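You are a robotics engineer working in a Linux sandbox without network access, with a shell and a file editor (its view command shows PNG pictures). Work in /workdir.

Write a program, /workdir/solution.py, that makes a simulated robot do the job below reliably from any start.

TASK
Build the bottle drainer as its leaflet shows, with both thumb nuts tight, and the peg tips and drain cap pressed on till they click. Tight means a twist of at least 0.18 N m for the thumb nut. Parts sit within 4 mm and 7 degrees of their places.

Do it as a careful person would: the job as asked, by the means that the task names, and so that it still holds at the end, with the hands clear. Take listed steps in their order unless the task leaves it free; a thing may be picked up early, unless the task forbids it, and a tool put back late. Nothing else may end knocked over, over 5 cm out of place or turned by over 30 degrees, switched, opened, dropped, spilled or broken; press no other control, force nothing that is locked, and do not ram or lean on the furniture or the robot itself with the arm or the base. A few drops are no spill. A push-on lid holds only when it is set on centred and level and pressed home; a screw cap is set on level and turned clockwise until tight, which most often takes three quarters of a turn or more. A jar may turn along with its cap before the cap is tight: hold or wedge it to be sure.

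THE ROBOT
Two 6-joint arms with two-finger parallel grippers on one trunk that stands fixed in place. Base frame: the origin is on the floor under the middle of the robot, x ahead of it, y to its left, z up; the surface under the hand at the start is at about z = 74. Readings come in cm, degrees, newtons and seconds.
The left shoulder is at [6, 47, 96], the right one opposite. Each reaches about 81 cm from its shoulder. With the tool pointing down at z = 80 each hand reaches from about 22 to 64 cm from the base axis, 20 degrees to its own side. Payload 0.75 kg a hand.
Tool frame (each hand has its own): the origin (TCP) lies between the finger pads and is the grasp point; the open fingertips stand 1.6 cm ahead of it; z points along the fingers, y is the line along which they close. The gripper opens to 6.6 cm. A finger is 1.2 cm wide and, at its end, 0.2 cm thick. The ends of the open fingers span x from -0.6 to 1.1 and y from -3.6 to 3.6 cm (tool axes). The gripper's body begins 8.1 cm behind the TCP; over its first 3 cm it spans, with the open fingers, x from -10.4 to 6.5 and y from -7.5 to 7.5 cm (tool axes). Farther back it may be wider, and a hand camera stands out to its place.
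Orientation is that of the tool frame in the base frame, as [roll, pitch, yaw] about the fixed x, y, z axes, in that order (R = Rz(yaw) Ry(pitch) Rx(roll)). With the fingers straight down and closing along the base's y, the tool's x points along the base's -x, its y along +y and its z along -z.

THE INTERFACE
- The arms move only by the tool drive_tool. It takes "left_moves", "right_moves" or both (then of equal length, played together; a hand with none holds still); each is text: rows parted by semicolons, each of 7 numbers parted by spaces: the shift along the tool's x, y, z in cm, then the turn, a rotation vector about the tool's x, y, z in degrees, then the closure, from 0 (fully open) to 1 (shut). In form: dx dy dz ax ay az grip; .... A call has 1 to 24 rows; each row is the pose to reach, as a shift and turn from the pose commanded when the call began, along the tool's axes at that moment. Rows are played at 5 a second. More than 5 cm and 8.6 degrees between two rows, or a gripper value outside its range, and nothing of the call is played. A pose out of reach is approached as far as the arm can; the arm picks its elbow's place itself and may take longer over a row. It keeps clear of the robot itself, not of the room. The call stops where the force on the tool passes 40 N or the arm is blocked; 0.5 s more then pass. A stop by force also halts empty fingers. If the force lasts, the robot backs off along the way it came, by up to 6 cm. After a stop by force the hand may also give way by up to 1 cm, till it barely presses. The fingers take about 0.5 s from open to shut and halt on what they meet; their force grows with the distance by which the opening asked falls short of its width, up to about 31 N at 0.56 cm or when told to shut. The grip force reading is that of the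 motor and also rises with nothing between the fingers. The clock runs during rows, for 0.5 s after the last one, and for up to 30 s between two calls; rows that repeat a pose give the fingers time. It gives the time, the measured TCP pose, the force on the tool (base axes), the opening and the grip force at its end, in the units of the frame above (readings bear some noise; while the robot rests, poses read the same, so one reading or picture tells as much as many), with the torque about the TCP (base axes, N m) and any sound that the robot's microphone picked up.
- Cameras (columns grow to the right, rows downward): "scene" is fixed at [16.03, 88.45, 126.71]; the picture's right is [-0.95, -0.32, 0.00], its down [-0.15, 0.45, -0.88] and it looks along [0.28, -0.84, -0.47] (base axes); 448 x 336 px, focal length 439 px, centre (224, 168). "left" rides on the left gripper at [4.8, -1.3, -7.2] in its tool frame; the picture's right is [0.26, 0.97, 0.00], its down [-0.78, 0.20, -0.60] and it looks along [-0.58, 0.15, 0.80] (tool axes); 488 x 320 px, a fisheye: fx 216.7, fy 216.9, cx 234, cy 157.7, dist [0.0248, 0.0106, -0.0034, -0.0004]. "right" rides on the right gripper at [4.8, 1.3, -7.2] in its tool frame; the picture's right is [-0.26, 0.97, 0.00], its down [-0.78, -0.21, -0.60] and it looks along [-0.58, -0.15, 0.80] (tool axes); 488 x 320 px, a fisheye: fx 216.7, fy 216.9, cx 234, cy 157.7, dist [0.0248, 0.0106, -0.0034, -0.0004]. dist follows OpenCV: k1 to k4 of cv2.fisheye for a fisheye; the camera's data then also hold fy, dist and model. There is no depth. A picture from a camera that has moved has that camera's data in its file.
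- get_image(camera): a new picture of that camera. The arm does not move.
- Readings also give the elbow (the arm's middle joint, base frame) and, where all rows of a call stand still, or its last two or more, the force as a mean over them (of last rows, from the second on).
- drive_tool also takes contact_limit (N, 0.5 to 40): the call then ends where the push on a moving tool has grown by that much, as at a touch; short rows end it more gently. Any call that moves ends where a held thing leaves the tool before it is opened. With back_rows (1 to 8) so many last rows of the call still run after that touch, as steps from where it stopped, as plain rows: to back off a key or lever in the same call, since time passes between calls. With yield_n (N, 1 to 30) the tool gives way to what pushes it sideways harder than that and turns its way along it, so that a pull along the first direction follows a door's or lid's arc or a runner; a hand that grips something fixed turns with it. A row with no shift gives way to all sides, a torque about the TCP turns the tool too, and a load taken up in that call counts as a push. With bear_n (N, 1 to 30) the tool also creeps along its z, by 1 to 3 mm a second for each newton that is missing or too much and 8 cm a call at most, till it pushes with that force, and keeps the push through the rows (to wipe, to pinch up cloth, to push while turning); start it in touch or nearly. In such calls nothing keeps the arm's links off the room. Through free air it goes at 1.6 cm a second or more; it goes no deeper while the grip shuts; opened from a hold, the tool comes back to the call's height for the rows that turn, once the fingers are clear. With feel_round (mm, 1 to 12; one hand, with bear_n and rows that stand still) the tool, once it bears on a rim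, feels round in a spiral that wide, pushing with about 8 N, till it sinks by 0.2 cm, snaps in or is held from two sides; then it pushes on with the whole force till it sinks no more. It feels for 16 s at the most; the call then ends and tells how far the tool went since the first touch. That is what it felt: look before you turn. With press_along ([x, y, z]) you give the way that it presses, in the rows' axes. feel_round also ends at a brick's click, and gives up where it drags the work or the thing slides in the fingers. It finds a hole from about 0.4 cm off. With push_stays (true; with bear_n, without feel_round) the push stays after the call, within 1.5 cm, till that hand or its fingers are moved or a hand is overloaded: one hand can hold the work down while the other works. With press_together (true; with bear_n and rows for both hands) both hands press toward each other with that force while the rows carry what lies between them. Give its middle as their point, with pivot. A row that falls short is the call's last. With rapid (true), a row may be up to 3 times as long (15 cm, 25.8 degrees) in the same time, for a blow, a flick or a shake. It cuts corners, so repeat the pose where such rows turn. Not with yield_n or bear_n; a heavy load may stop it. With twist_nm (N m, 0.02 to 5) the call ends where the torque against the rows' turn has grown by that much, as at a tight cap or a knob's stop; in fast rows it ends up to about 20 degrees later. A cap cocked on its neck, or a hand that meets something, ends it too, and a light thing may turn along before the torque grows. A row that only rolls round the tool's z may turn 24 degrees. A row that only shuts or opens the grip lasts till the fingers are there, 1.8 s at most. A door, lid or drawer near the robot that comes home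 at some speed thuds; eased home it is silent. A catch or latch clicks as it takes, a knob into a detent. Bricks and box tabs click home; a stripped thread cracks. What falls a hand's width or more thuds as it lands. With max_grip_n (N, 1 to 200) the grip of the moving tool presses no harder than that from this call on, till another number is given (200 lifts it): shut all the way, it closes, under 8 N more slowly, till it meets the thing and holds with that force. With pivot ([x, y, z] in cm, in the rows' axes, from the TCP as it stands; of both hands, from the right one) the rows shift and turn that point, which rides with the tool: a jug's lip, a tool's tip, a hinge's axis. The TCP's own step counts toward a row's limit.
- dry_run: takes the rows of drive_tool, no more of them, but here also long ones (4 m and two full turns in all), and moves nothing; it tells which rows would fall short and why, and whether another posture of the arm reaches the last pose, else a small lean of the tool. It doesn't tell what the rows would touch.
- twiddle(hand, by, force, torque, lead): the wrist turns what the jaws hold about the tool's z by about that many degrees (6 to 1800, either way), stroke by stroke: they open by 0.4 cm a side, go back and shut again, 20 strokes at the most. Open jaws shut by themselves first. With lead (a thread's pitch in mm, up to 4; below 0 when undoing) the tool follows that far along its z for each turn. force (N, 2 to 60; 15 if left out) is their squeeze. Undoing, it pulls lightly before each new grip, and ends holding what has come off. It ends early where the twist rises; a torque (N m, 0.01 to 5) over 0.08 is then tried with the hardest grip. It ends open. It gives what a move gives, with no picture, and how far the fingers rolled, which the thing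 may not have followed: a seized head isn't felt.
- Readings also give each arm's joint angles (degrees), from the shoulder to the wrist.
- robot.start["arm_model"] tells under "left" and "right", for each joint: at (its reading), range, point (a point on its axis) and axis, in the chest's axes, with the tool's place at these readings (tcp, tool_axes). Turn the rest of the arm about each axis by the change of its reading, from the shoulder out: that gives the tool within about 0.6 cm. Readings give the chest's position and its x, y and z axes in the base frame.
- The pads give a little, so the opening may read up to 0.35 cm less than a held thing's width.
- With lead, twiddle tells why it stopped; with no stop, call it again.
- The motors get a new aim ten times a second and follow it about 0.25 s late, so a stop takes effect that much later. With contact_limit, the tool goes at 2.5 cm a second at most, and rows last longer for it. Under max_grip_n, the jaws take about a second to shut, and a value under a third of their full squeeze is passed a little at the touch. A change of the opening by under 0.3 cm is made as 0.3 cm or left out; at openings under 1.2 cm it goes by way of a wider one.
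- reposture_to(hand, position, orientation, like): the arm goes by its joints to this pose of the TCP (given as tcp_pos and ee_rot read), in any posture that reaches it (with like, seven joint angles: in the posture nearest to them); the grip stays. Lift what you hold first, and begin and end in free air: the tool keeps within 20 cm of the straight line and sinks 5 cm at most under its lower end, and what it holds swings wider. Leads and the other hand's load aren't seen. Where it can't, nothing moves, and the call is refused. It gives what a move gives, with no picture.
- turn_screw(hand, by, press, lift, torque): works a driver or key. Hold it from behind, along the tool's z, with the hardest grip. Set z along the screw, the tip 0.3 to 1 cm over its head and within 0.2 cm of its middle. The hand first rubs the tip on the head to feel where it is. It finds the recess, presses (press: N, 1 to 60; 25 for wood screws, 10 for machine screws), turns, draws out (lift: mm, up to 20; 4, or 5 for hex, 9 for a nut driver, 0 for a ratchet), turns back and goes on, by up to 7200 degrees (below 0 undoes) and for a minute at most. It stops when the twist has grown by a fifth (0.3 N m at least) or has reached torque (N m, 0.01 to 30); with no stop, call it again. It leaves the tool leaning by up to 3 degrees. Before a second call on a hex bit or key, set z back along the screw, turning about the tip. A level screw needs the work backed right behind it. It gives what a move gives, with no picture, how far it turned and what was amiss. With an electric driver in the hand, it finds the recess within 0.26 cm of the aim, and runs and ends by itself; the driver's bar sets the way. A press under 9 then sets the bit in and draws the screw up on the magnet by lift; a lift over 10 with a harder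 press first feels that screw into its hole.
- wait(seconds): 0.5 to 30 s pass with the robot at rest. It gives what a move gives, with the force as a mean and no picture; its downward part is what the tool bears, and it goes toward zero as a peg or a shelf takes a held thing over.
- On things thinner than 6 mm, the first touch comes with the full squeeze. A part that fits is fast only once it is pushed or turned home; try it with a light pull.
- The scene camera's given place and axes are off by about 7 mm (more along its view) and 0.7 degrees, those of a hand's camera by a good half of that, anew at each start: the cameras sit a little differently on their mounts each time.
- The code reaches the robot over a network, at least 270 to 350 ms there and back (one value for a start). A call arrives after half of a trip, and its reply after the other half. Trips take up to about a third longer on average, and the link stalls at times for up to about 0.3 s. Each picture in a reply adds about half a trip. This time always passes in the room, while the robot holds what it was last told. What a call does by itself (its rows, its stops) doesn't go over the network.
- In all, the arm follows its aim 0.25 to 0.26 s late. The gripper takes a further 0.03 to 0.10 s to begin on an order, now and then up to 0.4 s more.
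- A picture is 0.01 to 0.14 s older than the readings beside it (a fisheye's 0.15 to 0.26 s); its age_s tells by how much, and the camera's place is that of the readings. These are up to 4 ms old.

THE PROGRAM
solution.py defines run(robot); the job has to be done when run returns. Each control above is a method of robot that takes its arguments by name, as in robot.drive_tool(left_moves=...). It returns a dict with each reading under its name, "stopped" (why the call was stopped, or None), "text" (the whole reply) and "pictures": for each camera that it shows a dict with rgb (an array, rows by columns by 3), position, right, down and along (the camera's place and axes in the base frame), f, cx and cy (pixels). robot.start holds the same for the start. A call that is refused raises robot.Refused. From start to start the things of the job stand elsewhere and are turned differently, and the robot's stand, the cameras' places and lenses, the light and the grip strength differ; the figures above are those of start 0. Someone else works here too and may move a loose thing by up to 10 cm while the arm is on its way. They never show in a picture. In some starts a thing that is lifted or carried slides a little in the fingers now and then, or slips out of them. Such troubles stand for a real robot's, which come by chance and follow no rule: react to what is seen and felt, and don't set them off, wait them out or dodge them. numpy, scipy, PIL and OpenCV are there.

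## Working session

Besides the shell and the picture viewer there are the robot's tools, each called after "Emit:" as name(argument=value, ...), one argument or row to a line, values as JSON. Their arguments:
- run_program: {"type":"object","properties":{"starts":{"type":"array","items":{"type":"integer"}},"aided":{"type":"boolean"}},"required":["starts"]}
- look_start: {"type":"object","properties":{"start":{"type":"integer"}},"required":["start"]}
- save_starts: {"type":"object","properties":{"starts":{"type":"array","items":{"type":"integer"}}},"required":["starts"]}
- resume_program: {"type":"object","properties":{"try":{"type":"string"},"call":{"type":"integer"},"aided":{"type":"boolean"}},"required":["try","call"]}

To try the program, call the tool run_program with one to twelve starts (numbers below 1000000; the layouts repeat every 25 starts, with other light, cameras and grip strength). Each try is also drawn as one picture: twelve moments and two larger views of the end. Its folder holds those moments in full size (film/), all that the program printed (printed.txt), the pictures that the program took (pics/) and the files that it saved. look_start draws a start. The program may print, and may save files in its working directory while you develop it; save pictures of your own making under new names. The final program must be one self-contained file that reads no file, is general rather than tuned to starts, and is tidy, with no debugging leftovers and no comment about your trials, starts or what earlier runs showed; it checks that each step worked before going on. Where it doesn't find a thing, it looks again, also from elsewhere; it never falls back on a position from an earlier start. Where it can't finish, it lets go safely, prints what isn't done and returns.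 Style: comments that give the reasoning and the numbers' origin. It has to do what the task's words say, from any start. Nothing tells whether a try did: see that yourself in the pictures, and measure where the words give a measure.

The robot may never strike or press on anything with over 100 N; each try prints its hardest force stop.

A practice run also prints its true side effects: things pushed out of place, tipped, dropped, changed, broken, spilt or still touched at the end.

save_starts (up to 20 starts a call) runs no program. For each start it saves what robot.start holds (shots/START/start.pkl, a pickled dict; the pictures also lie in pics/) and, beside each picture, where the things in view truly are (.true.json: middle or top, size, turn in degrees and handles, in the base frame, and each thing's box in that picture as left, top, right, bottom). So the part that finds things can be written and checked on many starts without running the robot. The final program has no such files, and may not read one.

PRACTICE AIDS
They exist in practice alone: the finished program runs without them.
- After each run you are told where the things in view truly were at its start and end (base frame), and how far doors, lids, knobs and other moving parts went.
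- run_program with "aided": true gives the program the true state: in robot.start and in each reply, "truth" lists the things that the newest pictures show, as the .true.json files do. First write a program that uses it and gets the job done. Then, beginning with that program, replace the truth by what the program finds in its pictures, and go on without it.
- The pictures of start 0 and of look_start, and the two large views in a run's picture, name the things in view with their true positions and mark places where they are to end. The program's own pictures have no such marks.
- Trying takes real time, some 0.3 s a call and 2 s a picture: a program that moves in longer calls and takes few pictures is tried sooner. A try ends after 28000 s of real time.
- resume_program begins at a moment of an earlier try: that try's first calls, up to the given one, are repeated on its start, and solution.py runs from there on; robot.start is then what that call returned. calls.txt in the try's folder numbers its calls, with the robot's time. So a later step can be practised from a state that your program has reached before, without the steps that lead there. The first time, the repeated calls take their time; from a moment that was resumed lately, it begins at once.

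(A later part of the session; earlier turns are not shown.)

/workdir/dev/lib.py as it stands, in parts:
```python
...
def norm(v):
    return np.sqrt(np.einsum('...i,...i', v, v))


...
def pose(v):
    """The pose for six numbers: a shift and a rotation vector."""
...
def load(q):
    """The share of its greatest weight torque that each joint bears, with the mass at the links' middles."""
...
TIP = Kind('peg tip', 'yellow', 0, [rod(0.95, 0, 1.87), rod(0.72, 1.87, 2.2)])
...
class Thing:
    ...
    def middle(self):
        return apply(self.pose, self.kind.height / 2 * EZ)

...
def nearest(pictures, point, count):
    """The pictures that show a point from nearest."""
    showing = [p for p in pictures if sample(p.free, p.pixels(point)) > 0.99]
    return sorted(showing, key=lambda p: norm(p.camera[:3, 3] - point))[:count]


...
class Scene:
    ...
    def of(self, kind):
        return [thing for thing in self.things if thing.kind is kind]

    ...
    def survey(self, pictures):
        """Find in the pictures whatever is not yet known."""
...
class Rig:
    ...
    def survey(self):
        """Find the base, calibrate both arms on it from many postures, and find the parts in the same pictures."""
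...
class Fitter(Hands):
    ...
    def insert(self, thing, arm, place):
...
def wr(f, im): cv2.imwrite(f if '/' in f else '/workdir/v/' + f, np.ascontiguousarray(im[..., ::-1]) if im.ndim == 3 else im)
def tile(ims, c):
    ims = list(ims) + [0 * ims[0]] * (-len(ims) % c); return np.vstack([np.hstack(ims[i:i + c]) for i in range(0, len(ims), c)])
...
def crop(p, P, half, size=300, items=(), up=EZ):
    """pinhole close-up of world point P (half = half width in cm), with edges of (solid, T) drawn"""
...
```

```bash
cd /workdir && cat src/h_rig.py src/f_see.py
```

```text
# ---------------------------------------------------------------- moving and looking

GAZE = unit(np.array([-0.27, 0, 1]))  # from the camera to the free part of its picture, just past the fingertips
FINE = 3, 3, 2, 1.5, 1, 0.8  # spreads for a fit of the base from a good guess
BASE_FOUND = 0.5  # true fits of the base meet 0.5 to 0.9 of its edges, false ones under 0.45


def displacement(a, b):
    """About how far the base's ends move from one of its poses to another."""
    return norm(six(inv(a) @ b) * (1, 1, 0, 0, 0, 0.25))


class Rig:
    """Both arms in the scene: free ways for them, and pictures that keep them calibrated."""

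    def __init__(self, robot):
        self.robot = robot
        self.arms = [Arm(robot, 'left'), Arm(robot, 'right')]
        self.scene = Scene()
        self.sightings, self.stands = [], []
        self.whim, self.dice = 0.0, np.random.default_rng(1)  # after a failure, chance varies the views and the grasps

    def other(self, arm):
        return self.arms[arm is self.arms[0]]

    def obstacles(self, arm=None, but=()):
        """All that an arm could meet; without an arm, all but the arms."""
        pieces = self.scene.room() + self.scene.pieces(but)
        if arm:
            other = self.other(arm)
            pieces += other.pieces()
            if other.held and other.held not in but:
                pieces += other.held.kind.solid.at(other.part())
        return Solid(pieces)

    @staticmethod
    def clearance(arm, path, solid, width, kind=None, grasp=None):
        centres, radii = arm.balls(path, width, kind, grasp)
        return solid.distance(centres, 4.0, radii).min(1)

    def find_way(self, arm, goal, margin):
        """Joint angles that lead to the goal, directly or out, across and in, closer together near things."""
        solid, ends = self.obstacles(arm), np.array([arm.goal, goal])
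        bulk = max(arm.width, OPENING * (1 - arm.closure)), arm.held and arm.held.kind, arm.grasp
        at_ends = self.clearance(arm, ends, solid, *bulk)
        if at_ends[1] < -0.3:
            return None

        def leg(a, b):
            path = np.linspace(a, b, int(span(a, b) / 1.2) + 2)
            gap = self.clearance(arm, path, solid, *bulk)
            needed = np.minimum((at_ends - 0.15 + 0.08 * min(margin, 2) * span(path[:, None], ends)).min(1), margin)
            return np.c_[path, gap] if (gap >= needed).all() and (arm.slack(path) >= min(arm.slack(ends).min(), 0) - 1).all() else None

        def exits(q):
            yield leg(q, q)
            for rise in (4, 9, 15, 23):
                straight = np.clip(arm.solve(shift(rise * EZ) @ arm.tool(q)), JOINT_LOW, JOINT_HIGH)
                swung = q - (0, np.degrees(rise / norm(arm.tool(q)[:3, 3] - arm.shoulder)), 0, 0, 0, 0)
                back = np.clip(arm.solve(arm.tool(q) @ shift(-rise * EZ)), JOINT_LOW, JOINT_HIGH)
                aslant = arm.solve(shift(apply(turn('z', np.arange(0, 360, 60)), (3 + rise / 3, 0, rise))) @ arm.tool(q))
                ways = [leg(q, end) for end in (straight, swung, back)]
                if all(way is None for way in ways):
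                    ways = [leg(q, end) for end in aslant]
                yield from (way for way in ways if way is not None)

        way = leg(*ends)
        if way is None:
            pairs = sorted(product(exits(ends[0]), exits(ends[1])),
                           key=lambda pair: 1.2 * sum(map(len, pair)) + span(pair[0][-1, :6], pair[1][-1, :6]))
            way = next((np.r_[up, across, down[::-1]] for up, down in pairs
                        if (across := leg(up[-1, :6], down[-1, :6])) is not None), None)
        if way is None:
            return None
        # The arm cuts corners by a part of a row's length, so rows are no longer than the room to spare.
        return spaced(way[:, :6], span(way[1:, :6], way[:-1, :6]) / np.clip(1.3 * way[1:, 6], 1, 5))

    def travel(self, arm, goal, rest=0, alone=False):
        """Bring an arm to joint angles by a free way, if need be by way of home or after sending the other one there."""
        other = self.other(arm)
        way = self.find_way(arm, goal, 3.5) if arm.held else None  # a part may come to hang lower than it was taken
        way = self.find_way(arm, goal, 2.0) if way is None else way
        if way is None and not alone and not other.held and span(other.goal, self.home(other)) > 3:
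            for margin in (2.0, 0.6, 0.15):
                if (aside := self.find_way(other, self.home(other), margin)) is not None:
                    other.follow(aside)
                    way = self.find_way(arm, goal, 2.0)
                    break
        for margin in (0.6, 0.15):
            way = self.find_way(arm, goal, margin) if way is None else way
        if way is not None:
            arm.follow(way, rest)
        elif min(span(arm.goal, self.home(arm)), span(goal, self.home(arm))) > 3:
            self.travel(arm, self.home(arm), 0, alone)
            self.travel(arm, goal, rest, alone)
        else:
            raise Failed('no free way for the %s arm' % arm.side)

    @staticmethod
    def home(arm):
        """Before its own shoulder and high up, where an arm is in nobody's way."""
        return arm.solve(shift(33, 50 * arm.sign, 106) @ attitude(0, 0, 0))

    def make_room(self, arm, path, *bulk):
        """Send the other arm home unless it is well clear of this one along a path."""
        other = self.other(arm)
        if self.clearance(arm, np.array(path), Solid(other.pieces()), *bulk).min() < 3:
            self.travel(other, self.home(other))

    def snap(self, arm, searching=False, anywhere=False):
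        """Take a picture. If the base shows in it, it corrects the calibration and the camera's own pose.

        Unless searching, the step in hand was planned for the base where it stood, and fails if that has moved.
        """
        scene, picture = self.scene, Picture(arm)
        picture.free = free_pixels(picture)
        picture.other_arm = self.other(arm).pieces()
        held = [piece for each in self.arms if each.held for piece in each.held.kind.solid.at(each.part())]
        cover, before = Solid(scene.pieces([scene.base]) + held + picture.other_arm), scene.base.pose
        if anywhere:
            T, share, information = spot_base(picture)
        else:
            guess, seek = inv(picture.camera) @ before, seek_base if scene.mat is None else chase_base
            hidden = partial(Solid(cover.at(inv(before))).hides, margin=0.15)
            T, share, information = fit_base(picture, guess, FINE, hidden)
            if 0 <= share < BASE_FOUND and (sought := seek(picture, guess, hidden))[1] > max(share + 0.1, BASE_FOUND):
                T, share, information = sought
        picture.share = share
        if share > (BASE_FOUND + 0.05 if anywhere else 0.3):
            found = picture.camera @ T
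            if not self.stands or scene.mat is not None and share > BASE_FOUND and displacement(before, found) > 0.6:
                self.stands.append(np.r_[found[:2, 3], heading(found[:3, 0])])
            picture.sighting = T, sighting_weights(information)
            self.sightings.append((arm, picture.q, len(self.stands) - 1, *picture.sighting))
            calibrate(self.arms, self.sightings, self.stands)
            scene.move_base(flat(*self.stands[-1]))
            if not searching and displacement(before, scene.base.pose) > 2:
                raise Failed('the base has been moved')
        self.settle([picture])
        return picture

    def settle(self, pictures):
        """Bring the cameras' poses up to date with the calibration, and each in line with its own view of the base."""
        for picture in pictures:
            picture.camera = picture.arm.tool(picture.q) @ picture.arm.eye()
            if picture.sighting:
                seen, weights = picture.sighting
                miss = six(inv(picture.camera) @ self.scene.base.pose @ inv(seen))
                if norm(weights @ miss) < 15:
                    picture.camera = picture.camera @ pose(MODEL_NOISE ** 2 * (weights.T @ weights @ miss))

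    def base_touched(self):
        """The base lies loose, so after each touch its stand is measured anew."""
        self.stands.append(self.stands[-1].copy())

    def look_down(self, arm, x, y, roll, tilt=0, swing=0, height=98):
        """Look at a spot of the table from above all things, leaning as far as the reach asks for."""
        x, y, roll = (x, y, roll) + self.whim * self.dice.uniform(-1, 1, 3) * (4, 4, 20)
        spot = np.array([x, y, TABLE])
        R = attitude(np.arange(tilt, 85, 3), heading(spot - arm.shoulder) + swing, roll)
        gaze, eye = apply(R, GAZE), apply(R, arm.eye()[:3, 3])
        T = shift(spot - eye - gaze * (height + eye[:, 2:] - TABLE) / np.maximum(-gaze[:, 2:], 0.2)) @ R
        q = arm.solve(T)
        good = (arm.slack(q) > 2) & (T[:, 0, 3] > 22) & (self.clearance(arm, q, self.obstacles(), OPENING) > 2)
        if good.any():
            self.make_room(arm, q[good][:1], OPENING)
            self.travel(arm, q[good][0], rest=2)
        return good.any()

    def survey(self):
        """Find the base, calibrate both arms on it from many postures, and find the parts in the same pictures."""
        pictures = []
        for arm in self.arms:
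            arm.reposture(self.home(arm))
            arm.goal = arm.q
        for arm in self.arms:
            s = arm.sign
            for x, y, roll, height in ((56, 0, 0, 106), (52, 6, -70, 102), (52, 6, 70, 102)):
                self.look_down(arm, x, s * y, s * roll, height=height)
                pictures.append(self.snap(arm, searching=True, anywhere=True))
            if not any(sighting[0] is arm for sighting in self.sightings):
                raise Failed('the base was not found')
            x0, y0, _ = self.stands[0]
            for x, y, roll, tilt, swing in (
                    (-4, 10, 140, 0, 0), (-24, 12, 100, 0, 0), (-22, 36, 60, 0, 0), (0, 34, 90, 0, 0),
                    (12, 30, 10, 0, 0), (12, 8, 20, 0, 0), (-5, 8, 0, 30, 35), (-12, 4, 0, 0, 0),
                    (-26, 14, 0, 0, 0), (-20, 36, 0, 10, 0), (-4, 30, -20, 20, 0), (6, 32, -80, 0, 0),
                    (-5, 8, -30, 30, -35), (-14, 20, -90, 0, 0), (-4, 10, -140, 0, 0), (10, 6, -120, 0, 0)):
                if self.look_down(arm, x0 + x, y0 + s * y, s * roll, tilt, s * swing):
                    pictures.append(self.snap(arm, searching=True))
            self.travel(arm, self.home(arm))
        self.settle(pictures)
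        for arm in self.arms:
            balance(arm, [picture for picture in pictures if picture.arm is arm], self.scene.base.pose)
        self.scene.survey(pictures)
        self.pictures = pictures  # DEV

    def observe(self, arm, points, earlier=(), busy=(), but=()):
        """A close picture of some points, from as far round from the earlier pictures' sides as can be.

        The hand keeps clear of the pieces in busy as well: where the other arm is going to be.
        """
        middle = points.mean(0)
        tilt, swing, roll, distance = grid(np.arange(0, 76, 15), np.arange(-100, 101, 20), np.arange(-135, 136, 45),
                                           (20, 25, 32, 42))
        R = attitude(tilt, heading(middle - arm.shoulder) + swing, roll)
        eyes = middle - distance[:, None] * apply(R, GAZE)
        q = arm.solve(shift(eyes - apply(R, arm.eye()[:3, 3])) @ R)
        q, eyes, distance = (each[(arm.slack(q) > 2) & (eyes[:, 2] > TABLE + 14)] for each in (q, eyes, distance))
        solid, sight = self.obstacles(arm), unit(eyes - middle)
        # A view tells the place across its line of sight: add up what all views tell, and judge the weakest way.
        told = sum((np.eye(3) - np.outer(unit(v), unit(v))) * (20 / norm(v)) ** 2
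                   for v in (picture.camera[:3, 3] - middle for picture in earlier))
        shown = 1 - np.mean([self.obstacles(arm, but).hides(eyes, point) for point in points], 0)
        told = told + (np.eye(3) - sight[:, :, None] * sight[:, None]) * ((20 * shown / distance) ** 2)[:, None, None]
        cost = np.log(np.trace(inv(told + 0.05 * np.eye(3)), axis1=1, axis2=2)) - shown + 0.003 * span(q, arm.goal)
        cost += sum(ramp(norm(eyes - picture.camera[:3, 3]), 8, 0) for picture in earlier)
        q = q[np.argsort(cost + 0.3 * self.whim * self.dice.random(len(q)))]
        free = ((self.clearance(arm, q, solid, OPENING) > 3)
                & (self.clearance(arm, q, Solid(self.other(arm).pieces() + list(busy)), OPENING) > 3))
        if not free.any():
            raise Failed('no place to look from')
        arm.jaws(OPENING, rows=0)
        self.travel(arm, q[free][0], rest=2, alone=True)
        return self.snap(arm)
# ---------------------------------------------------------------- seeing parts

def ramp(x, low, high):
    return np.clip((x - low) / (high - low), 0, 1)


def balance(arm, pictures, base):
    """Take the cast of light and camera out of an arm's pictures.

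    The commonest tint beside the base is the mat's, and it is made that of the mat in average light.
    """
    spots = np.stack(grid(np.arange(-17, 10), np.arange(-30, 31), 0), -1) + base[:3, 3]
    spots = spots[BASE.solid.distance(apply(inv(base), spots)) > 2]
    rgb = np.concatenate([sample(p.rgb, p.pixels(spots))[sample(p.free, p.pixels(spots)) > 0.99] for p in pictures]) + 1.0
    rgb = rgb[(rgb.min(1) > 30) & (rgb.max(1) < 250)]
    warmth, levels = np.log(rgb[:, 0] / rgb[:, 2]), np.arange(-0.6, 0.6, 0.02)
    rgb = rgb[max((abs(warmth - level) < 0.05 for level in levels), key=np.sum)]
    gains = (0.97, 1, 1.04) / np.median(rgb / rgb[:, 1:2], 0)
    arm.gains = arm.gains * gains
    for picture in pictures:
        picture.rgb = balanced(picture.rgb, gains)


def likeness(rgb, colour):
    """How much pixels look like a colour, 0 to 1. The ramps lie between the parts' and their surroundings' tints."""
    top = rgb.max(-1) + np.float32(4)  # with this pedestal, black and its noise count as grey
    r, g, b = np.moveaxis((rgb + np.float32(4)) / top[..., None], -1, 0)
    return {
        'yellow': lambda: ramp(np.minimum(r, g) - b, 0.28, 0.38) * ramp(g, 0.6, 0.7),
        'green': lambda: ramp(g - r, 0.01, 0.11) * ramp(g - b, 0.04, 0.14),
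        'blue': lambda: ramp(b - r, 0.16, 0.27) * ramp(b - g, 0.03, 0.1),
        'orange': lambda: ramp(r - b, 0.5, 0.6) * ramp(r - g, 0.22, 0.3) * ramp(g - b, 0.08, 0.15),
        'red': lambda: ramp(r - g, 0.33, 0.46) * ramp(g - b, 0.18, 0.1),
        'wood': lambda: ramp(r - b, 0.14, 0.26) * ramp(r - b, 0.64, 0.54) * ramp(r - g, 0.03, 0.1),
        'mat': lambda: ramp(r - b, 0.1, 0.02) * ramp(g - r, 0.25, 0.15),
        'paper': lambda: ramp(top, 110, 150) * ramp(b, 0.62, 0.72) * ramp(g, 0.8, 0.88),
        'dark': lambda: ramp(top, 230, 180) * ramp(np.minimum(np.minimum(r, g), b), 0.45, 0.6),  # it may gleam
        'metal': lambda: ramp(np.minimum(np.minimum(r, g), b), 0.2, 0.35),
    }[colour]()


def edge_evidence(picture, kind, T, moves, cover, slip, lenience):
    """What a picture offers for each visible edge point of a thing at T.

    Gives the point's shift in pixels under each of the small moves and under a slip of the whole picture, the
    offsets and weights of the edges near it, and whether it lies on the outline.
    """
    seen = inv(picture.camera) @ T
    edges, outline = kind.solid.edges(inv(seen)[:3, 3], norm(apply(seen, kind.solid.frames[0, :3, 3])) / 70)
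    keep = sample(picture.free, picture.project(apply(seen, edges[:, 0]))) > 0.99
    for solid in (cover, picture.other_arm and Solid(picture.other_arm)):
        if solid:
            keep &= ~solid.hides(apply(T, edges[:, 0] + 0.1 * edges[:, 2]), picture.camera[:3, 3])
    if keep.sum() < 6:
        return None
    edges, outline = edges[keep], outline[keep]
    at, along, normal = project_edges(picture, seen, edges)
    J = np.c_[((picture.pixels(apply(moves @ T, edges[:, 0])) - at) * normal).sum(-1).T / 1e-3, slip * normal]
    image = cv2.GaussianBlur(picture.rgb.astype(np.float32), (0, 0), 0.5)
    slope, offsets = slopes(image, at, along, normal, min(2.5 * norm(J).max() + 1, 45))
    height, place = peaks(norm(slope), offsets)
    inside, outside = (at[:, None] + (place + k)[..., None] * normal[:, None] for k in (-1.3, 1.8))
    free = (sample(picture.free, inside) > 0.99) & (sample(picture.free, outside) > 0.99)
    inside, outside = sample(image, inside), sample(image, outside)
    own, beyond = likeness(inside, kind.colour), likeness(outside, kind.colour)
    fits = own * np.where(outline[:, None], 1 - (0.6 if kind.colour not in ('dark', 'metal') else 0) * beyond, beyond)
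    fits = lenience + (1 - lenience) * fits
    weight = ramp(height / (norm(inside + outside) / 2 + 40), 0.012, 0.06) * fits * free
    best = np.argsort(-weight * np.exp(-0.5 * (place / (2 * norm(J)[:, None] + 1)) ** 2), axis=1)[:, :6]
    return J, np.take_along_axis(place, best, 1), np.take_along_axis(weight, best, 1), outline


DRAWS = np.random.default_rng(0).standard_normal((1200, 6))


def fit_thing(kind, T, pictures, sizes, pivot=None, cover=None, slip=1.0, lenience=0.35):
    """Fit a thing's pose to its edges. It may be off T by sizes (3 shifts, 3 turns) in the frame pivot.

    Shade and glare spoil colours, so an edge of the wrong colour still counts by lenience. Gives the pose, the
    share of its outline that was met, and the covariance left of the six numbers.
    """
    pivot = T if pivot is None else pivot
    sizes, riding = np.maximum(sizes, 1e-4), inv(pivot) @ T
    off, doubt, share = np.zeros(6), np.diag(sizes ** 2), 0
    for scale in (1, 0.4, 0.1):
        moves = pivot @ pose(off + 1e-3 * np.diag(sizes * scale)) @ inv(pivot @ pose(off))
        found = [e for p in pictures if (e := edge_evidence(p, kind, T, moves, cover, slip, lenience))]
        if not found:
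            return T, 0, doubt
        J = np.concatenate([np.c_[e[0][:, :6], np.kron(np.eye(len(found))[k], e[0][:, 6:])]
                            for k, e in enumerate(found)])
        place, weight, outline = (np.concatenate([e[k] for e in found]) for k in (1, 2, 3))
        home = np.r_[-off / sizes / scale, np.zeros(J.shape[1] - 6)]
        stiff = 3 * np.r_[[scale ** 2] * 6, np.ones(J.shape[1] - 6)]  # neighbouring points err together

        def climb(x, spread):
            for spread in np.geomspace(spread, 0.8, 7):
                met = weight * np.exp(-0.5 * ((place - (J @ x)[:, None]) / spread) ** 2)
                best = np.arange(len(J)), met.argmax(1)
                H = J.T @ (J * met[best][:, None]) / spread ** 2 + np.diag(stiff)
                x = np.linalg.solve(H, J.T @ (met[best] * place[best]) / spread ** 2 + stiff * home)
            return met[best].sum() - 0.5 * stiff @ (x - home) ** 2, x, met[best], H

        spread = np.clip(0.35 * np.median(norm(J)), 1.5, 5)
        starts = np.zeros((1, J.shape[1]))
        if scale > 0.2:  # try many poses on some of the points, and climb from the best of them
            some = slice(None, None, len(J) // 150 + 1)
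            misses = np.float32(DRAWS @ J[some, :6].T)[..., None] - np.float32(place[some])
            met = (np.float32(weight[some]) / (1 + (misses / np.float32(spread)) ** 2)).max(-1).mean(-1)
            draws = DRAWS[np.argsort(0.002 * (DRAWS ** 2).sum(1) - met)[:7]]
            starts = np.r_[starts, np.pad(draws, ((0, 0), (0, J.shape[1] - 6)))]
        _, x, met, H = max((climb(start, spread) for start in starts), key=lambda result: result[0])
        off = off + x[:6] * sizes * scale
        T, share = pivot @ pose(off) @ riding, met[outline].sum() / max(outline.sum(), 12)
        doubt = 3 * inv(H)[:6, :6] * np.outer(sizes, sizes) * scale ** 2
    return T, share, doubt


class PlanView:
    """What several pictures show at one height over a patch of the table, from above: rows x, columns y."""
    CELL = 0.3

    def __init__(self, pictures, middle, half, height):
        self.pictures, self.corner, self.height = pictures, np.asarray(middle[:2]) - half, height
        x, y = np.mgrid[0:2 * half[0]:self.CELL, 0:2 * half[1]:self.CELL] + self.corner[:, None, None]
        self.points = points = np.dstack([x, y, 0 * x + TABLE + height])
        self.rgb, self.seen = [], []
        for picture in pictures:
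            pixels = picture.pixels(points)
            steep = unit(points - picture.camera[:3, 3])[..., 2] < -0.5
            self.rgb.append(sample(picture.rgb, pixels))
            self.seen.append((sample(picture.free, pixels) > 0.99) & steep)
        self.rgb, self.seen = np.array(self.rgb), np.array(self.seen)
        self.count = self.seen.sum(0)

    def votes(self, colour):
        """The share of the pictures that show a colour in each cell.

        A dark nut may gleam as bright as the mat or vanish in a shadow, so for it the black dot of its hole counts.
        """
        if colour == 'dark':
            ring = cv2.circle(np.zeros((9, 9), np.uint8), (4, 4), 4, 1)
            levels = (picture.brightness(0.7) for picture in self.pictures)
            shown = [ramp(sample(cv2.dilate(cv2.erode(level, ring) - level, np.ones((5, 5))), p.pixels(self.points)), 0.08, 0.3)
                     for p, level in zip(self.pictures, levels)]
        else:
            shown = [likeness(rgb, colour) for rgb in self.rgb]
        return np.float32((shown * self.seen).sum(0) / (self.count + 0.3))

    def matches(self, colour, solid, yaws, count):
        """The best places, apart from each other, for a solid's section at this height: (score, pose)."""
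        reach = int((norm(solid.frames[:, :2, 3]) + norm(solid.halves)).max() / self.CELL) + 5
        x, y = np.mgrid[-reach:reach + 1, -reach:reach + 1] * self.CELL
        votes, scores = np.pad(self.votes(colour), reach, 'edge'), []
        for yaw in yaws:
            gap = solid.distance(apply(turn('z', -yaw), np.dstack([x, y, 0 * x + self.height])), 2.0)
            inside, around = gap < 0.12, (gap > 0.4) & (gap < 1.3)
            template = np.float32(inside / inside.sum() - around / around.sum())
            scores.append(cv2.matchTemplate(votes, template, cv2.TM_CCORR))
        score, which = np.max(scores, 0), np.argmax(scores, 0)
        cells = np.argwhere((score == ndimage.maximum_filter(score, 11)) & (score > 0.1))
        found = [(score[i, j], flat(*(self.corner + self.CELL * np.array([i, j])), yaws[which[i, j]])) for i, j in cells]
        return sorted(found, key=lambda match: -match[0])[:count]
```

```bash
cd /workdir && cat dev/dbg.py; cat th.py; cat tb.sh; cat lg.sh; ls runs | tail -14; ls runs/016_start60 | head -20; df -h . | tail -1
```

```text
# dev-only logging, appended after the sources
import sys, os, time, pickle
np.set_printoptions(precision=2, suppress=True, linewidth=220)
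cv2.setNumThreads(1)
class Spy:
    def __init__(s, robot):
        s._r = robot; s.start = robot.start; s.Refused = robot.Refused; s.n = 0; s.t = 0; s.truth = robot.start.get('truth'); s.calls = open('spy.pkl', 'wb')
    def __getattr__(s, name):
        f = getattr(s._r, name)
        def g(**kw):
            s.n += 1
            try: o = f(**kw)
            except s.Refused as e:
                say('REFUSED', name, e); raise
            s.t = o.get('t', s.t); s.truth = o.get('truth') or s.truth; watch(o)
            if name != 'get_image':
                extra = [l for l in o['text'].split('\n') if not l.startswith(('left_', 'right_', 'chest', 't:', 'stops so far')) and 'joints allow' not in l]
                if extra: say('  !', [l.replace('; the commanded pose is now the measured one', ' (reset)') for l in extra])
            pickle.dump((s.n, name, kw, {k: v for k, v in o.items() if k not in ('pictures', 'text')}), s.calls); s.calls.flush()
            return o
        return g
SPY = None; OUT = None
def say(*a):
    if OUT is None: print(*a)
    else: print('[%d %.0fs c%.0f]' % (SPY.n, SPY.t, time.process_time()), *['%.2f' % x if isinstance(x, float) else x for x in a], file=OUT, flush=True)
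def begin(robot):
    global SPY, OUT
    OUT = open('out.txt', 'w'); SPY = Spy(robot); return SPY, int(os.getcwd().split('start')[-1])
Arm.__getstate__ = lambda s: {k: v for k, v in s.__dict__.items() if k != 'robot'}
def wr(f, im): cv2.imwrite(f if '/' in f else '/workdir/v/' + f, np.ascontiguousarray(im[..., ::-1]) if im.ndim == 3 else im)
def tile(ims, c):
    ims = list(ims) + [0 * ims[0]] * (-len(ims) % c); return np.vstack([np.hstack(ims[i:i + c]) for i in range(0, len(ims), c)])
def load_data(run):
    arms, pics, S, st = pickle.load(open(f'/workdir/runs/{run}/data.pkl', 'rb'))
    for p in pics: p.camera = p.arm.tool(p.q) @ p.arm.eye(); p.free = free_pixels(p)
    return arms, pics, S, st
def gam(im, g=.7): return (255 * (im / 255.) ** g).astype(np.uint8)
def crop(p, P, half, size=300, items=(), up=EZ):
    """pinhole close-up of world point P (half = half width in cm), with edges of (solid, T) drawn"""
    e = p.camera[:3, 3]; z = unit(P - e); x = unit(np.cross(z, up)); y = np.cross(z, x); d = norm(P - e)
    v, u = (np.mgrid[:size, :size] + .5) / size * 2 * half - half
    uv = p.pixels(P + u[..., None] * x + v[..., None] * y).astype(np.float32)
    im = gam(cv2.remap(p.rgb, uv, None, cv2.INTER_CUBIC))
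    for solid, T in items:
        E, o = solid.edges(apply(inv(T), e), half / size * 16); W = apply(T, E[:, 0]) - e
        for w, oo in zip(W, o):
            c = (np.array([w @ x, w @ y]) / (w @ z) * d + half) / (2 * half) * size - .5
            if abs(c).max() < 2000: cv2.circle(im, tuple(np.int32(c * 16)), 12, (255, 0, 255) if oo else (0, 255, 255), -1, cv2.LINE_AA, 4)
    return im
def refit_survey(s):
    arms, pics, S, st = load_data(f'007_start{s}'); pics = [p for p in pics if p.tag in ('first', 'survey')]
    S = [(a, q, i, T @ shift(0, 0, .1), w) for a, q, i, T, w in S]; calibrate(arms, S, st)
    for p in pics: p.camera = p.arm.tool(p.q) @ p.arm.eye()
    sc = Scene(); sc.base = Thing(BASE, flat(*st[0])); sc.things.append(sc.base); sc.survey(pics)
    return arms, pics, S, st, sc
def _kind(n): return [k for k in globals().values() if isinstance(k, Kind) and k.name == n][0]
Kind.__reduce__ = lambda s: (_kind, (s.name,))
Rig.__getstate__ = Arm.__getstate__
Picture.__getstate__ = lambda s: {**s.__dict__, 'free': None if s.free is None else s.free.astype(bool)}
def _ps(s, d):
    s.__dict__.update(d)
    if s.free is not None: s.free = s.free.astype(np.float32)
Picture.__setstate__ = _ps
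def keep(o, f): pickle.dump(o, open(f, 'wb'))
def survey_pics(s):
    arms, S, st, sc = pickle.load(open(f'/workdir/v/survey{s}.pkl', 'rb'))
    if s >= 12: return pickle.load(open(f'/workdir/runs/009_start{s}/survey.pkl', 'rb')).pictures, sc
    pics = [p for p in load_data(f'007_start{s}')[1] if p.tag in ('first', 'survey')]
    for p in pics: p.arm = arms[p.arm.side == 'right']; p.camera = p.arm.tool(p.q) @ p.arm.eye()
    return pics, sc
Picture.other_arm = None
TR = [0]
def trace(tag, kind, pictures, T, *a):
    TR[0] += 1; say('#%d' % TR[0], tag, kind.name, 'base', [int(100 * getattr(p, 'share', 0)) for p in pictures], *a)
    if OUT is not None:
        os.makedirs('tr', exist_ok=True); keep((tag, kind, pictures, T), 'tr/%d.pkl' % TR[0])
def show_trace(run, ns, size=240, cols=6, f='a.png', draw=True):
    ims = []
    for n in ns:
        r, n = n if isinstance(n, tuple) else (run, n)
        tag, kind, pics, T = pickle.load(open(f'/workdir/runs/{r}/tr/{n}.pkl', 'rb'))
        for p in pics:
            im = crop(p, apply(T, kind.height * .3 * EZ), 15 if kind is BAR else kind.height * .6 + 2.5, size, [(kind.solid, T)] if draw else [])
            cv2.putText(im, f'{n} {tag} {p.arm.side[0]}', (3, 14), 0, .45, (255, 255, 0), 1); ims.append(im)
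    wr(f, tile(ims, cols))
def resume(cls, robot, s):
    job = cls(robot); old, S, st, job.scene = pickle.load(open(f'/workdir/v/survey{s}.pkl', 'rb')); job.stands = st[:1]
    for a, o in zip(job.arms, old): a.errors = o.errors; a.reposture(job.home(a)); a.goal = a.q
    job.sightings = [(job.arms[x[0].side == 'right'],) + tuple(x[1:]) for x in S]
    job.scene.missing = []
    for t in job.scene.things: t.origin = t.pose
    return job
def true_rel(name, P, base):
    """truth of the thing of that name nearest to P, against the true base"""
    b = [t for t in SPY.truth or [] if t['name'] == 'drainer base']; c = [t for t in SPY.truth or [] if name in t['name']]
    if not b or not c: return None
    t = min(c, key=lambda t: norm(np.array(t['centre']) - P)); return base[:3, :3].T @ (np.array(t['centre']) - b[0]['centre'] + (0, 0, 2.2)), t['yaw'] - b[0]['yaw'], t['tilt'], t['foot_top_z']
def replay(run):
    """per call: side, aims of rows, measured q, reply"""
    f = open(f'/workdir/runs/{run}/spy.pkl', 'rb'); aim = {}; out = []
    def q_of(side, pos, rot):
        T = shift(np.array(pos) - (6, 47 if side == 'left' else -47, 96)); T[:3, :3] = Rotation.from_euler('xyz', rot, degrees=True).as_matrix(); return joints(T)
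    while True:
        try: n, name, kw, o = pickle.load(f)
        except EOFError: return out
        if name == 'reposture_to': aim[kw['hand']] = q_of(kw['hand'], kw['position'], kw['orientation'])
        if name == 'drive_tool':
            side = 'left' if 'left_moves' in kw else 'right'; rows = np.array([r.split() for r in kw[side + '_moves'].split(';')], float)
            aims = np.r_[[aim[side]], joints(links(aim[side])[2] @ pose(rows[:, :6]))]; aim[side] = aims[-1]
            out.append((n, side, aims, q_of(side, o[side + '_tcp_pos'], o[side + '_ee_rot']), o))
def legs_text(legs): return '+'.join('%s%.0f' % (l.arm.side[0].upper(), between((l.end @ l.grasp)[:3, 2], -EZ)) + ('s' if l.width == .6 else '') for l in legs)
def true_off(thing, base):
    r = true_rel(thing.kind.name, thing.middle(), base)
    if r is None: return None
    d = r[0] - apply(inv(base), thing.middle())
    return (d, r[2]) if norm(d) < 2.5 else None
KNOWN = {}
def watch(o):
    """tell of things that turn up at a new place, away from the hands"""
    for t in o.get('truth') or []:
        c = np.array(t['centre']); K = KNOWN.setdefault(t['name'], [])
        if all(norm(c - k) > 1 for k in K):
            K.append(c); d = min(norm(c - o[s + '_tcp_pos']) for s in ('left', 'right') if s + '_tcp_pos' in o) if 'left_tcp_pos' in o else -1
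            n = {'saucer hoop': 4, 'bottle peg': 4, 'peg tip': 4, 'square post': 2, 'thumb nut': 2}.get(t['name'], 1)
            if len(K) > n and t['foot_top_z'][0] < 74.7: say('TRUTH', t['name'], c, 'tilt', t['tilt'], 'yaw', t['yaw'], 'hand %.0f' % d)

class Enough(Exception): pass
NTROUBLE = [0]
def troubled(job, step, trouble):
    import traceback
    say('TROUBLE', step.__name__, trouble, [f.name for f in traceback.extract_tb(trouble.__traceback__)[1:]][:5]); NTROUBLE[0] += 1
    if OUT is not None:
        keep((job.arms, job.scene), 'fail%d.pkl' % SPY.n)
        if NTROUBLE[0] > 6 or SPY.t > 3600: raise Enough()
# truth history of a thing: th.py run name a b
import sys,pickle,numpy as np
run,nm=sys.argv[1:3]; a,b=(int(x) for x in sys.argv[3:5])
f=open(f'runs/{run}/spy.pkl','rb'); last=None
while True:
    try: n,name,kw,o=pickle.load(f)
    except EOFError: break
    if not a<=n<=b or name=='get_image': continue
    s=[(t['centre'],t['yaw'],t['tilt']) for t in o.get('truth') or [] if nm in t['name']]
    if s!=last: 
        side='left' if 'left_moves' in kw else 'right'
        print(n,'%.0f'%o['t'],side[0],o[side+'_tcp_pos'],str(s).replace(' ',''))
    last=s
#!/bin/bash
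# tb.sh pattern before runs...
p=$1; b=$2; shift 2
for r in "$@"; do grep -B$b "TROUBLE.*\($p\)" $r/out.txt | grep -v '^--' | W=${W:-150} ./lg.sh | sed -E "s/^\[([0-9]+) [0-9]+s\]/${r##*start}@\1/; s/TROUBLE [a-z_]+ /!! /; s/ \['.*//"; done
#!/bin/bash
cat "$@" | sed -E 's/ +/ /g;s/\[ /[/g;s/ \]/]/g;s/([^0-9])0\.([0-9])/\1.\2/g;s/array//g;s/ c[0-9]+\]/]/' | cut -c1-${W:-260}
015_start55
015_start56
016_start57
016_start58
016_start59
016_start60
016_start61
016_start62
016_start63
016_start64
016_start65
016_start66
016_start67
016_start68
calls.txt
fail1047.pkl
fail1221.pkl
fail1263.pkl
fail910.pkl
fail931.pkl
fail978.pkl
fail997.pkl
film
film.png
look1016.pkl
look1047.pkl
look1063.pkl
look1233.pkl
look929.pkl
look948.pkl
look978.pkl
look995.pkl
out.txt
pics
/dev/vda        252G   11G   71G  13% /
```

```bash
cd /workdir && cat > /tmp/p.py <<'E'
import pickle,numpy as np,glob
for run in ['016_start60']:
    f=open(f'runs/{run}/spy.pkl','rb'); seen=[]
    while True:
        try: n,name,kw,o=pickle.load(f)
        except EOFError: break
        for t in o.get('truth') or []:
            if 'tip' in t['name'] and t['foot_top_z'][0]<74.6:
                k=(np.array(t['centre']),t['tilt'])
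                if all(np.linalg.norm(k[0]-s[0])>.4 or abs(k[1]-s[1])>20 for s in seen): seen.append(k); print(n,t['centre'],t['tilt'], t.get('upside_down'), t.keys() if len(seen)==1 else '')
E
python /tmp/p.py; grep -n "TROUBLE\|=====" runs/016_start60/out.txt | W=130 ./lg.sh | tail -32
```

```text
1 [38.0, 37.9, 75.1] 0 None dict_keys(['name', 'centre', 'size', 'yaw', 'tilt', 'foot_top_z'])
1 [47.2, 25.2, 75.1] 0 None 
106 [27.9, 18.6, 75.1] 0 None 
913 [47.9, 32.5, 75.1] 180 None 
1188 [48.2, 32.3, 75.3] 180 None 
12:[118 289s] ===== drain cap R10 1.08
19:[136 327s] ===== square post R45+L55 5.68
35:[188 454s] ===== square post R25 1.20
45:[218 520s] ===== cross bar L40 2.70
53:[242 571s] ===== thumb nut L30 1.78
93:[469 1133s] ===== thumb nut R25 1.43
137:[731 1847s] ===== cutlery box L50+R30 5.17
146:[761 1915s] ===== divider L40+R25 5.17
155:[791 1984s] ===== saucer hoop L10 .75
162:[814 2039s] ===== saucer hoop L5 .89
169:[835 2079s] ===== saucer hoop L5 .77
176:[856 2119s] ===== saucer hoop L16 .96
202:[910 2252s] TROUBLE fit the saucer hoop did not enter its seat ['fit', 'insert', 'enter']
206:[929 2306s] ===== saucer hoop R42+L25s 8.42
208:[931 2319s] TROUBLE fit the saucer hoop is not where it was ['fit', 'fetch', 'take']
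211:[978 2438s] TROUBLE fit no saucer hoop was found ['fit']
213:[995 2492s] ===== saucer hoop L52 6.08
215:[997 2501s] TROUBLE fit the saucer hoop is not where it was ['fit', 'fetch', 'take']
218:[1047 2634s] TROUBLE fit no saucer hoop was found ['fit']
220:[1063 2689s] ===== bottle peg R25 1.11
230:[1092 2758s] ===== bottle peg R15 .92
238:[1115 2803s] ===== bottle peg R15 .83
246:[1139 2853s] ===== bottle peg R15 .86
254:[1162 2897s] ===== peg tip R15 1.20
262:[1182 2940s] ===== peg tip L20 1.34
274:[1221 3024s] TROUBLE fit the peg tip did not enter its seat ['fit', 'insert', 'enter']
276:[1233 3058s] ===== peg tip L20 1.13
288:[1263 3116s] TROUBLE fit the peg tip did not enter its seat ['fit', 'insert', 'enter']
304: if NTROUBLE[0] > 6 or SPY.t > 3600: raise Enough()
```

```bash
cd /workdir && cat > /tmp/p.py <<'E'
import json,glob,pickle,sys
sys.path.insert(0,'dev')
from lib import *
for f in sorted(glob.glob('shots/*/pics/*.true.json')):
    d=json.load(open(f)); L=d if isinstance(d,list) else d.get('things') or list(d.values())[0]
    for t in L:
        if isinstance(t,dict) and t.get('tilt',0)>20: print(f,t['name'],t['tilt'])
        if '/10/' in f and isinstance(t,dict) and 'peg tip' in t['name']: print(f[-20:],t['centre'],t['tilt'])
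J=pickle.load(open('runs/016_start60/survey.pkl','rb'))
for t in J.scene.of(TIP): print(t.pose[:3,3])
ims=[]
for t in J.scene.of(TIP):
    for p in nearest(J.pictures,t.middle(),3): ims.append(crop(p,t.middle(),3,150))
wr('a.png',tile(ims,6))
E
python /tmp/p.py | tail -20
```

```text
s/000_left.true.json [38.0, 37.9, 75.1] 0
s/000_left.true.json [47.2, 25.2, 75.1] 0
/000_right.true.json [38.0, 37.9, 75.1] 0
/000_right.true.json [47.2, 25.2, 75.1] 0
/000_scene.true.json [38.0, 37.9, 75.1] 0
/000_scene.true.json [47.2, 25.2, 75.1] 0
[37.4  38.18 74.  ]
[46.74 25.54 74.  ]
[ 39.58 -18.95  74.  ]
[27.55 18.75 74.  ]
```

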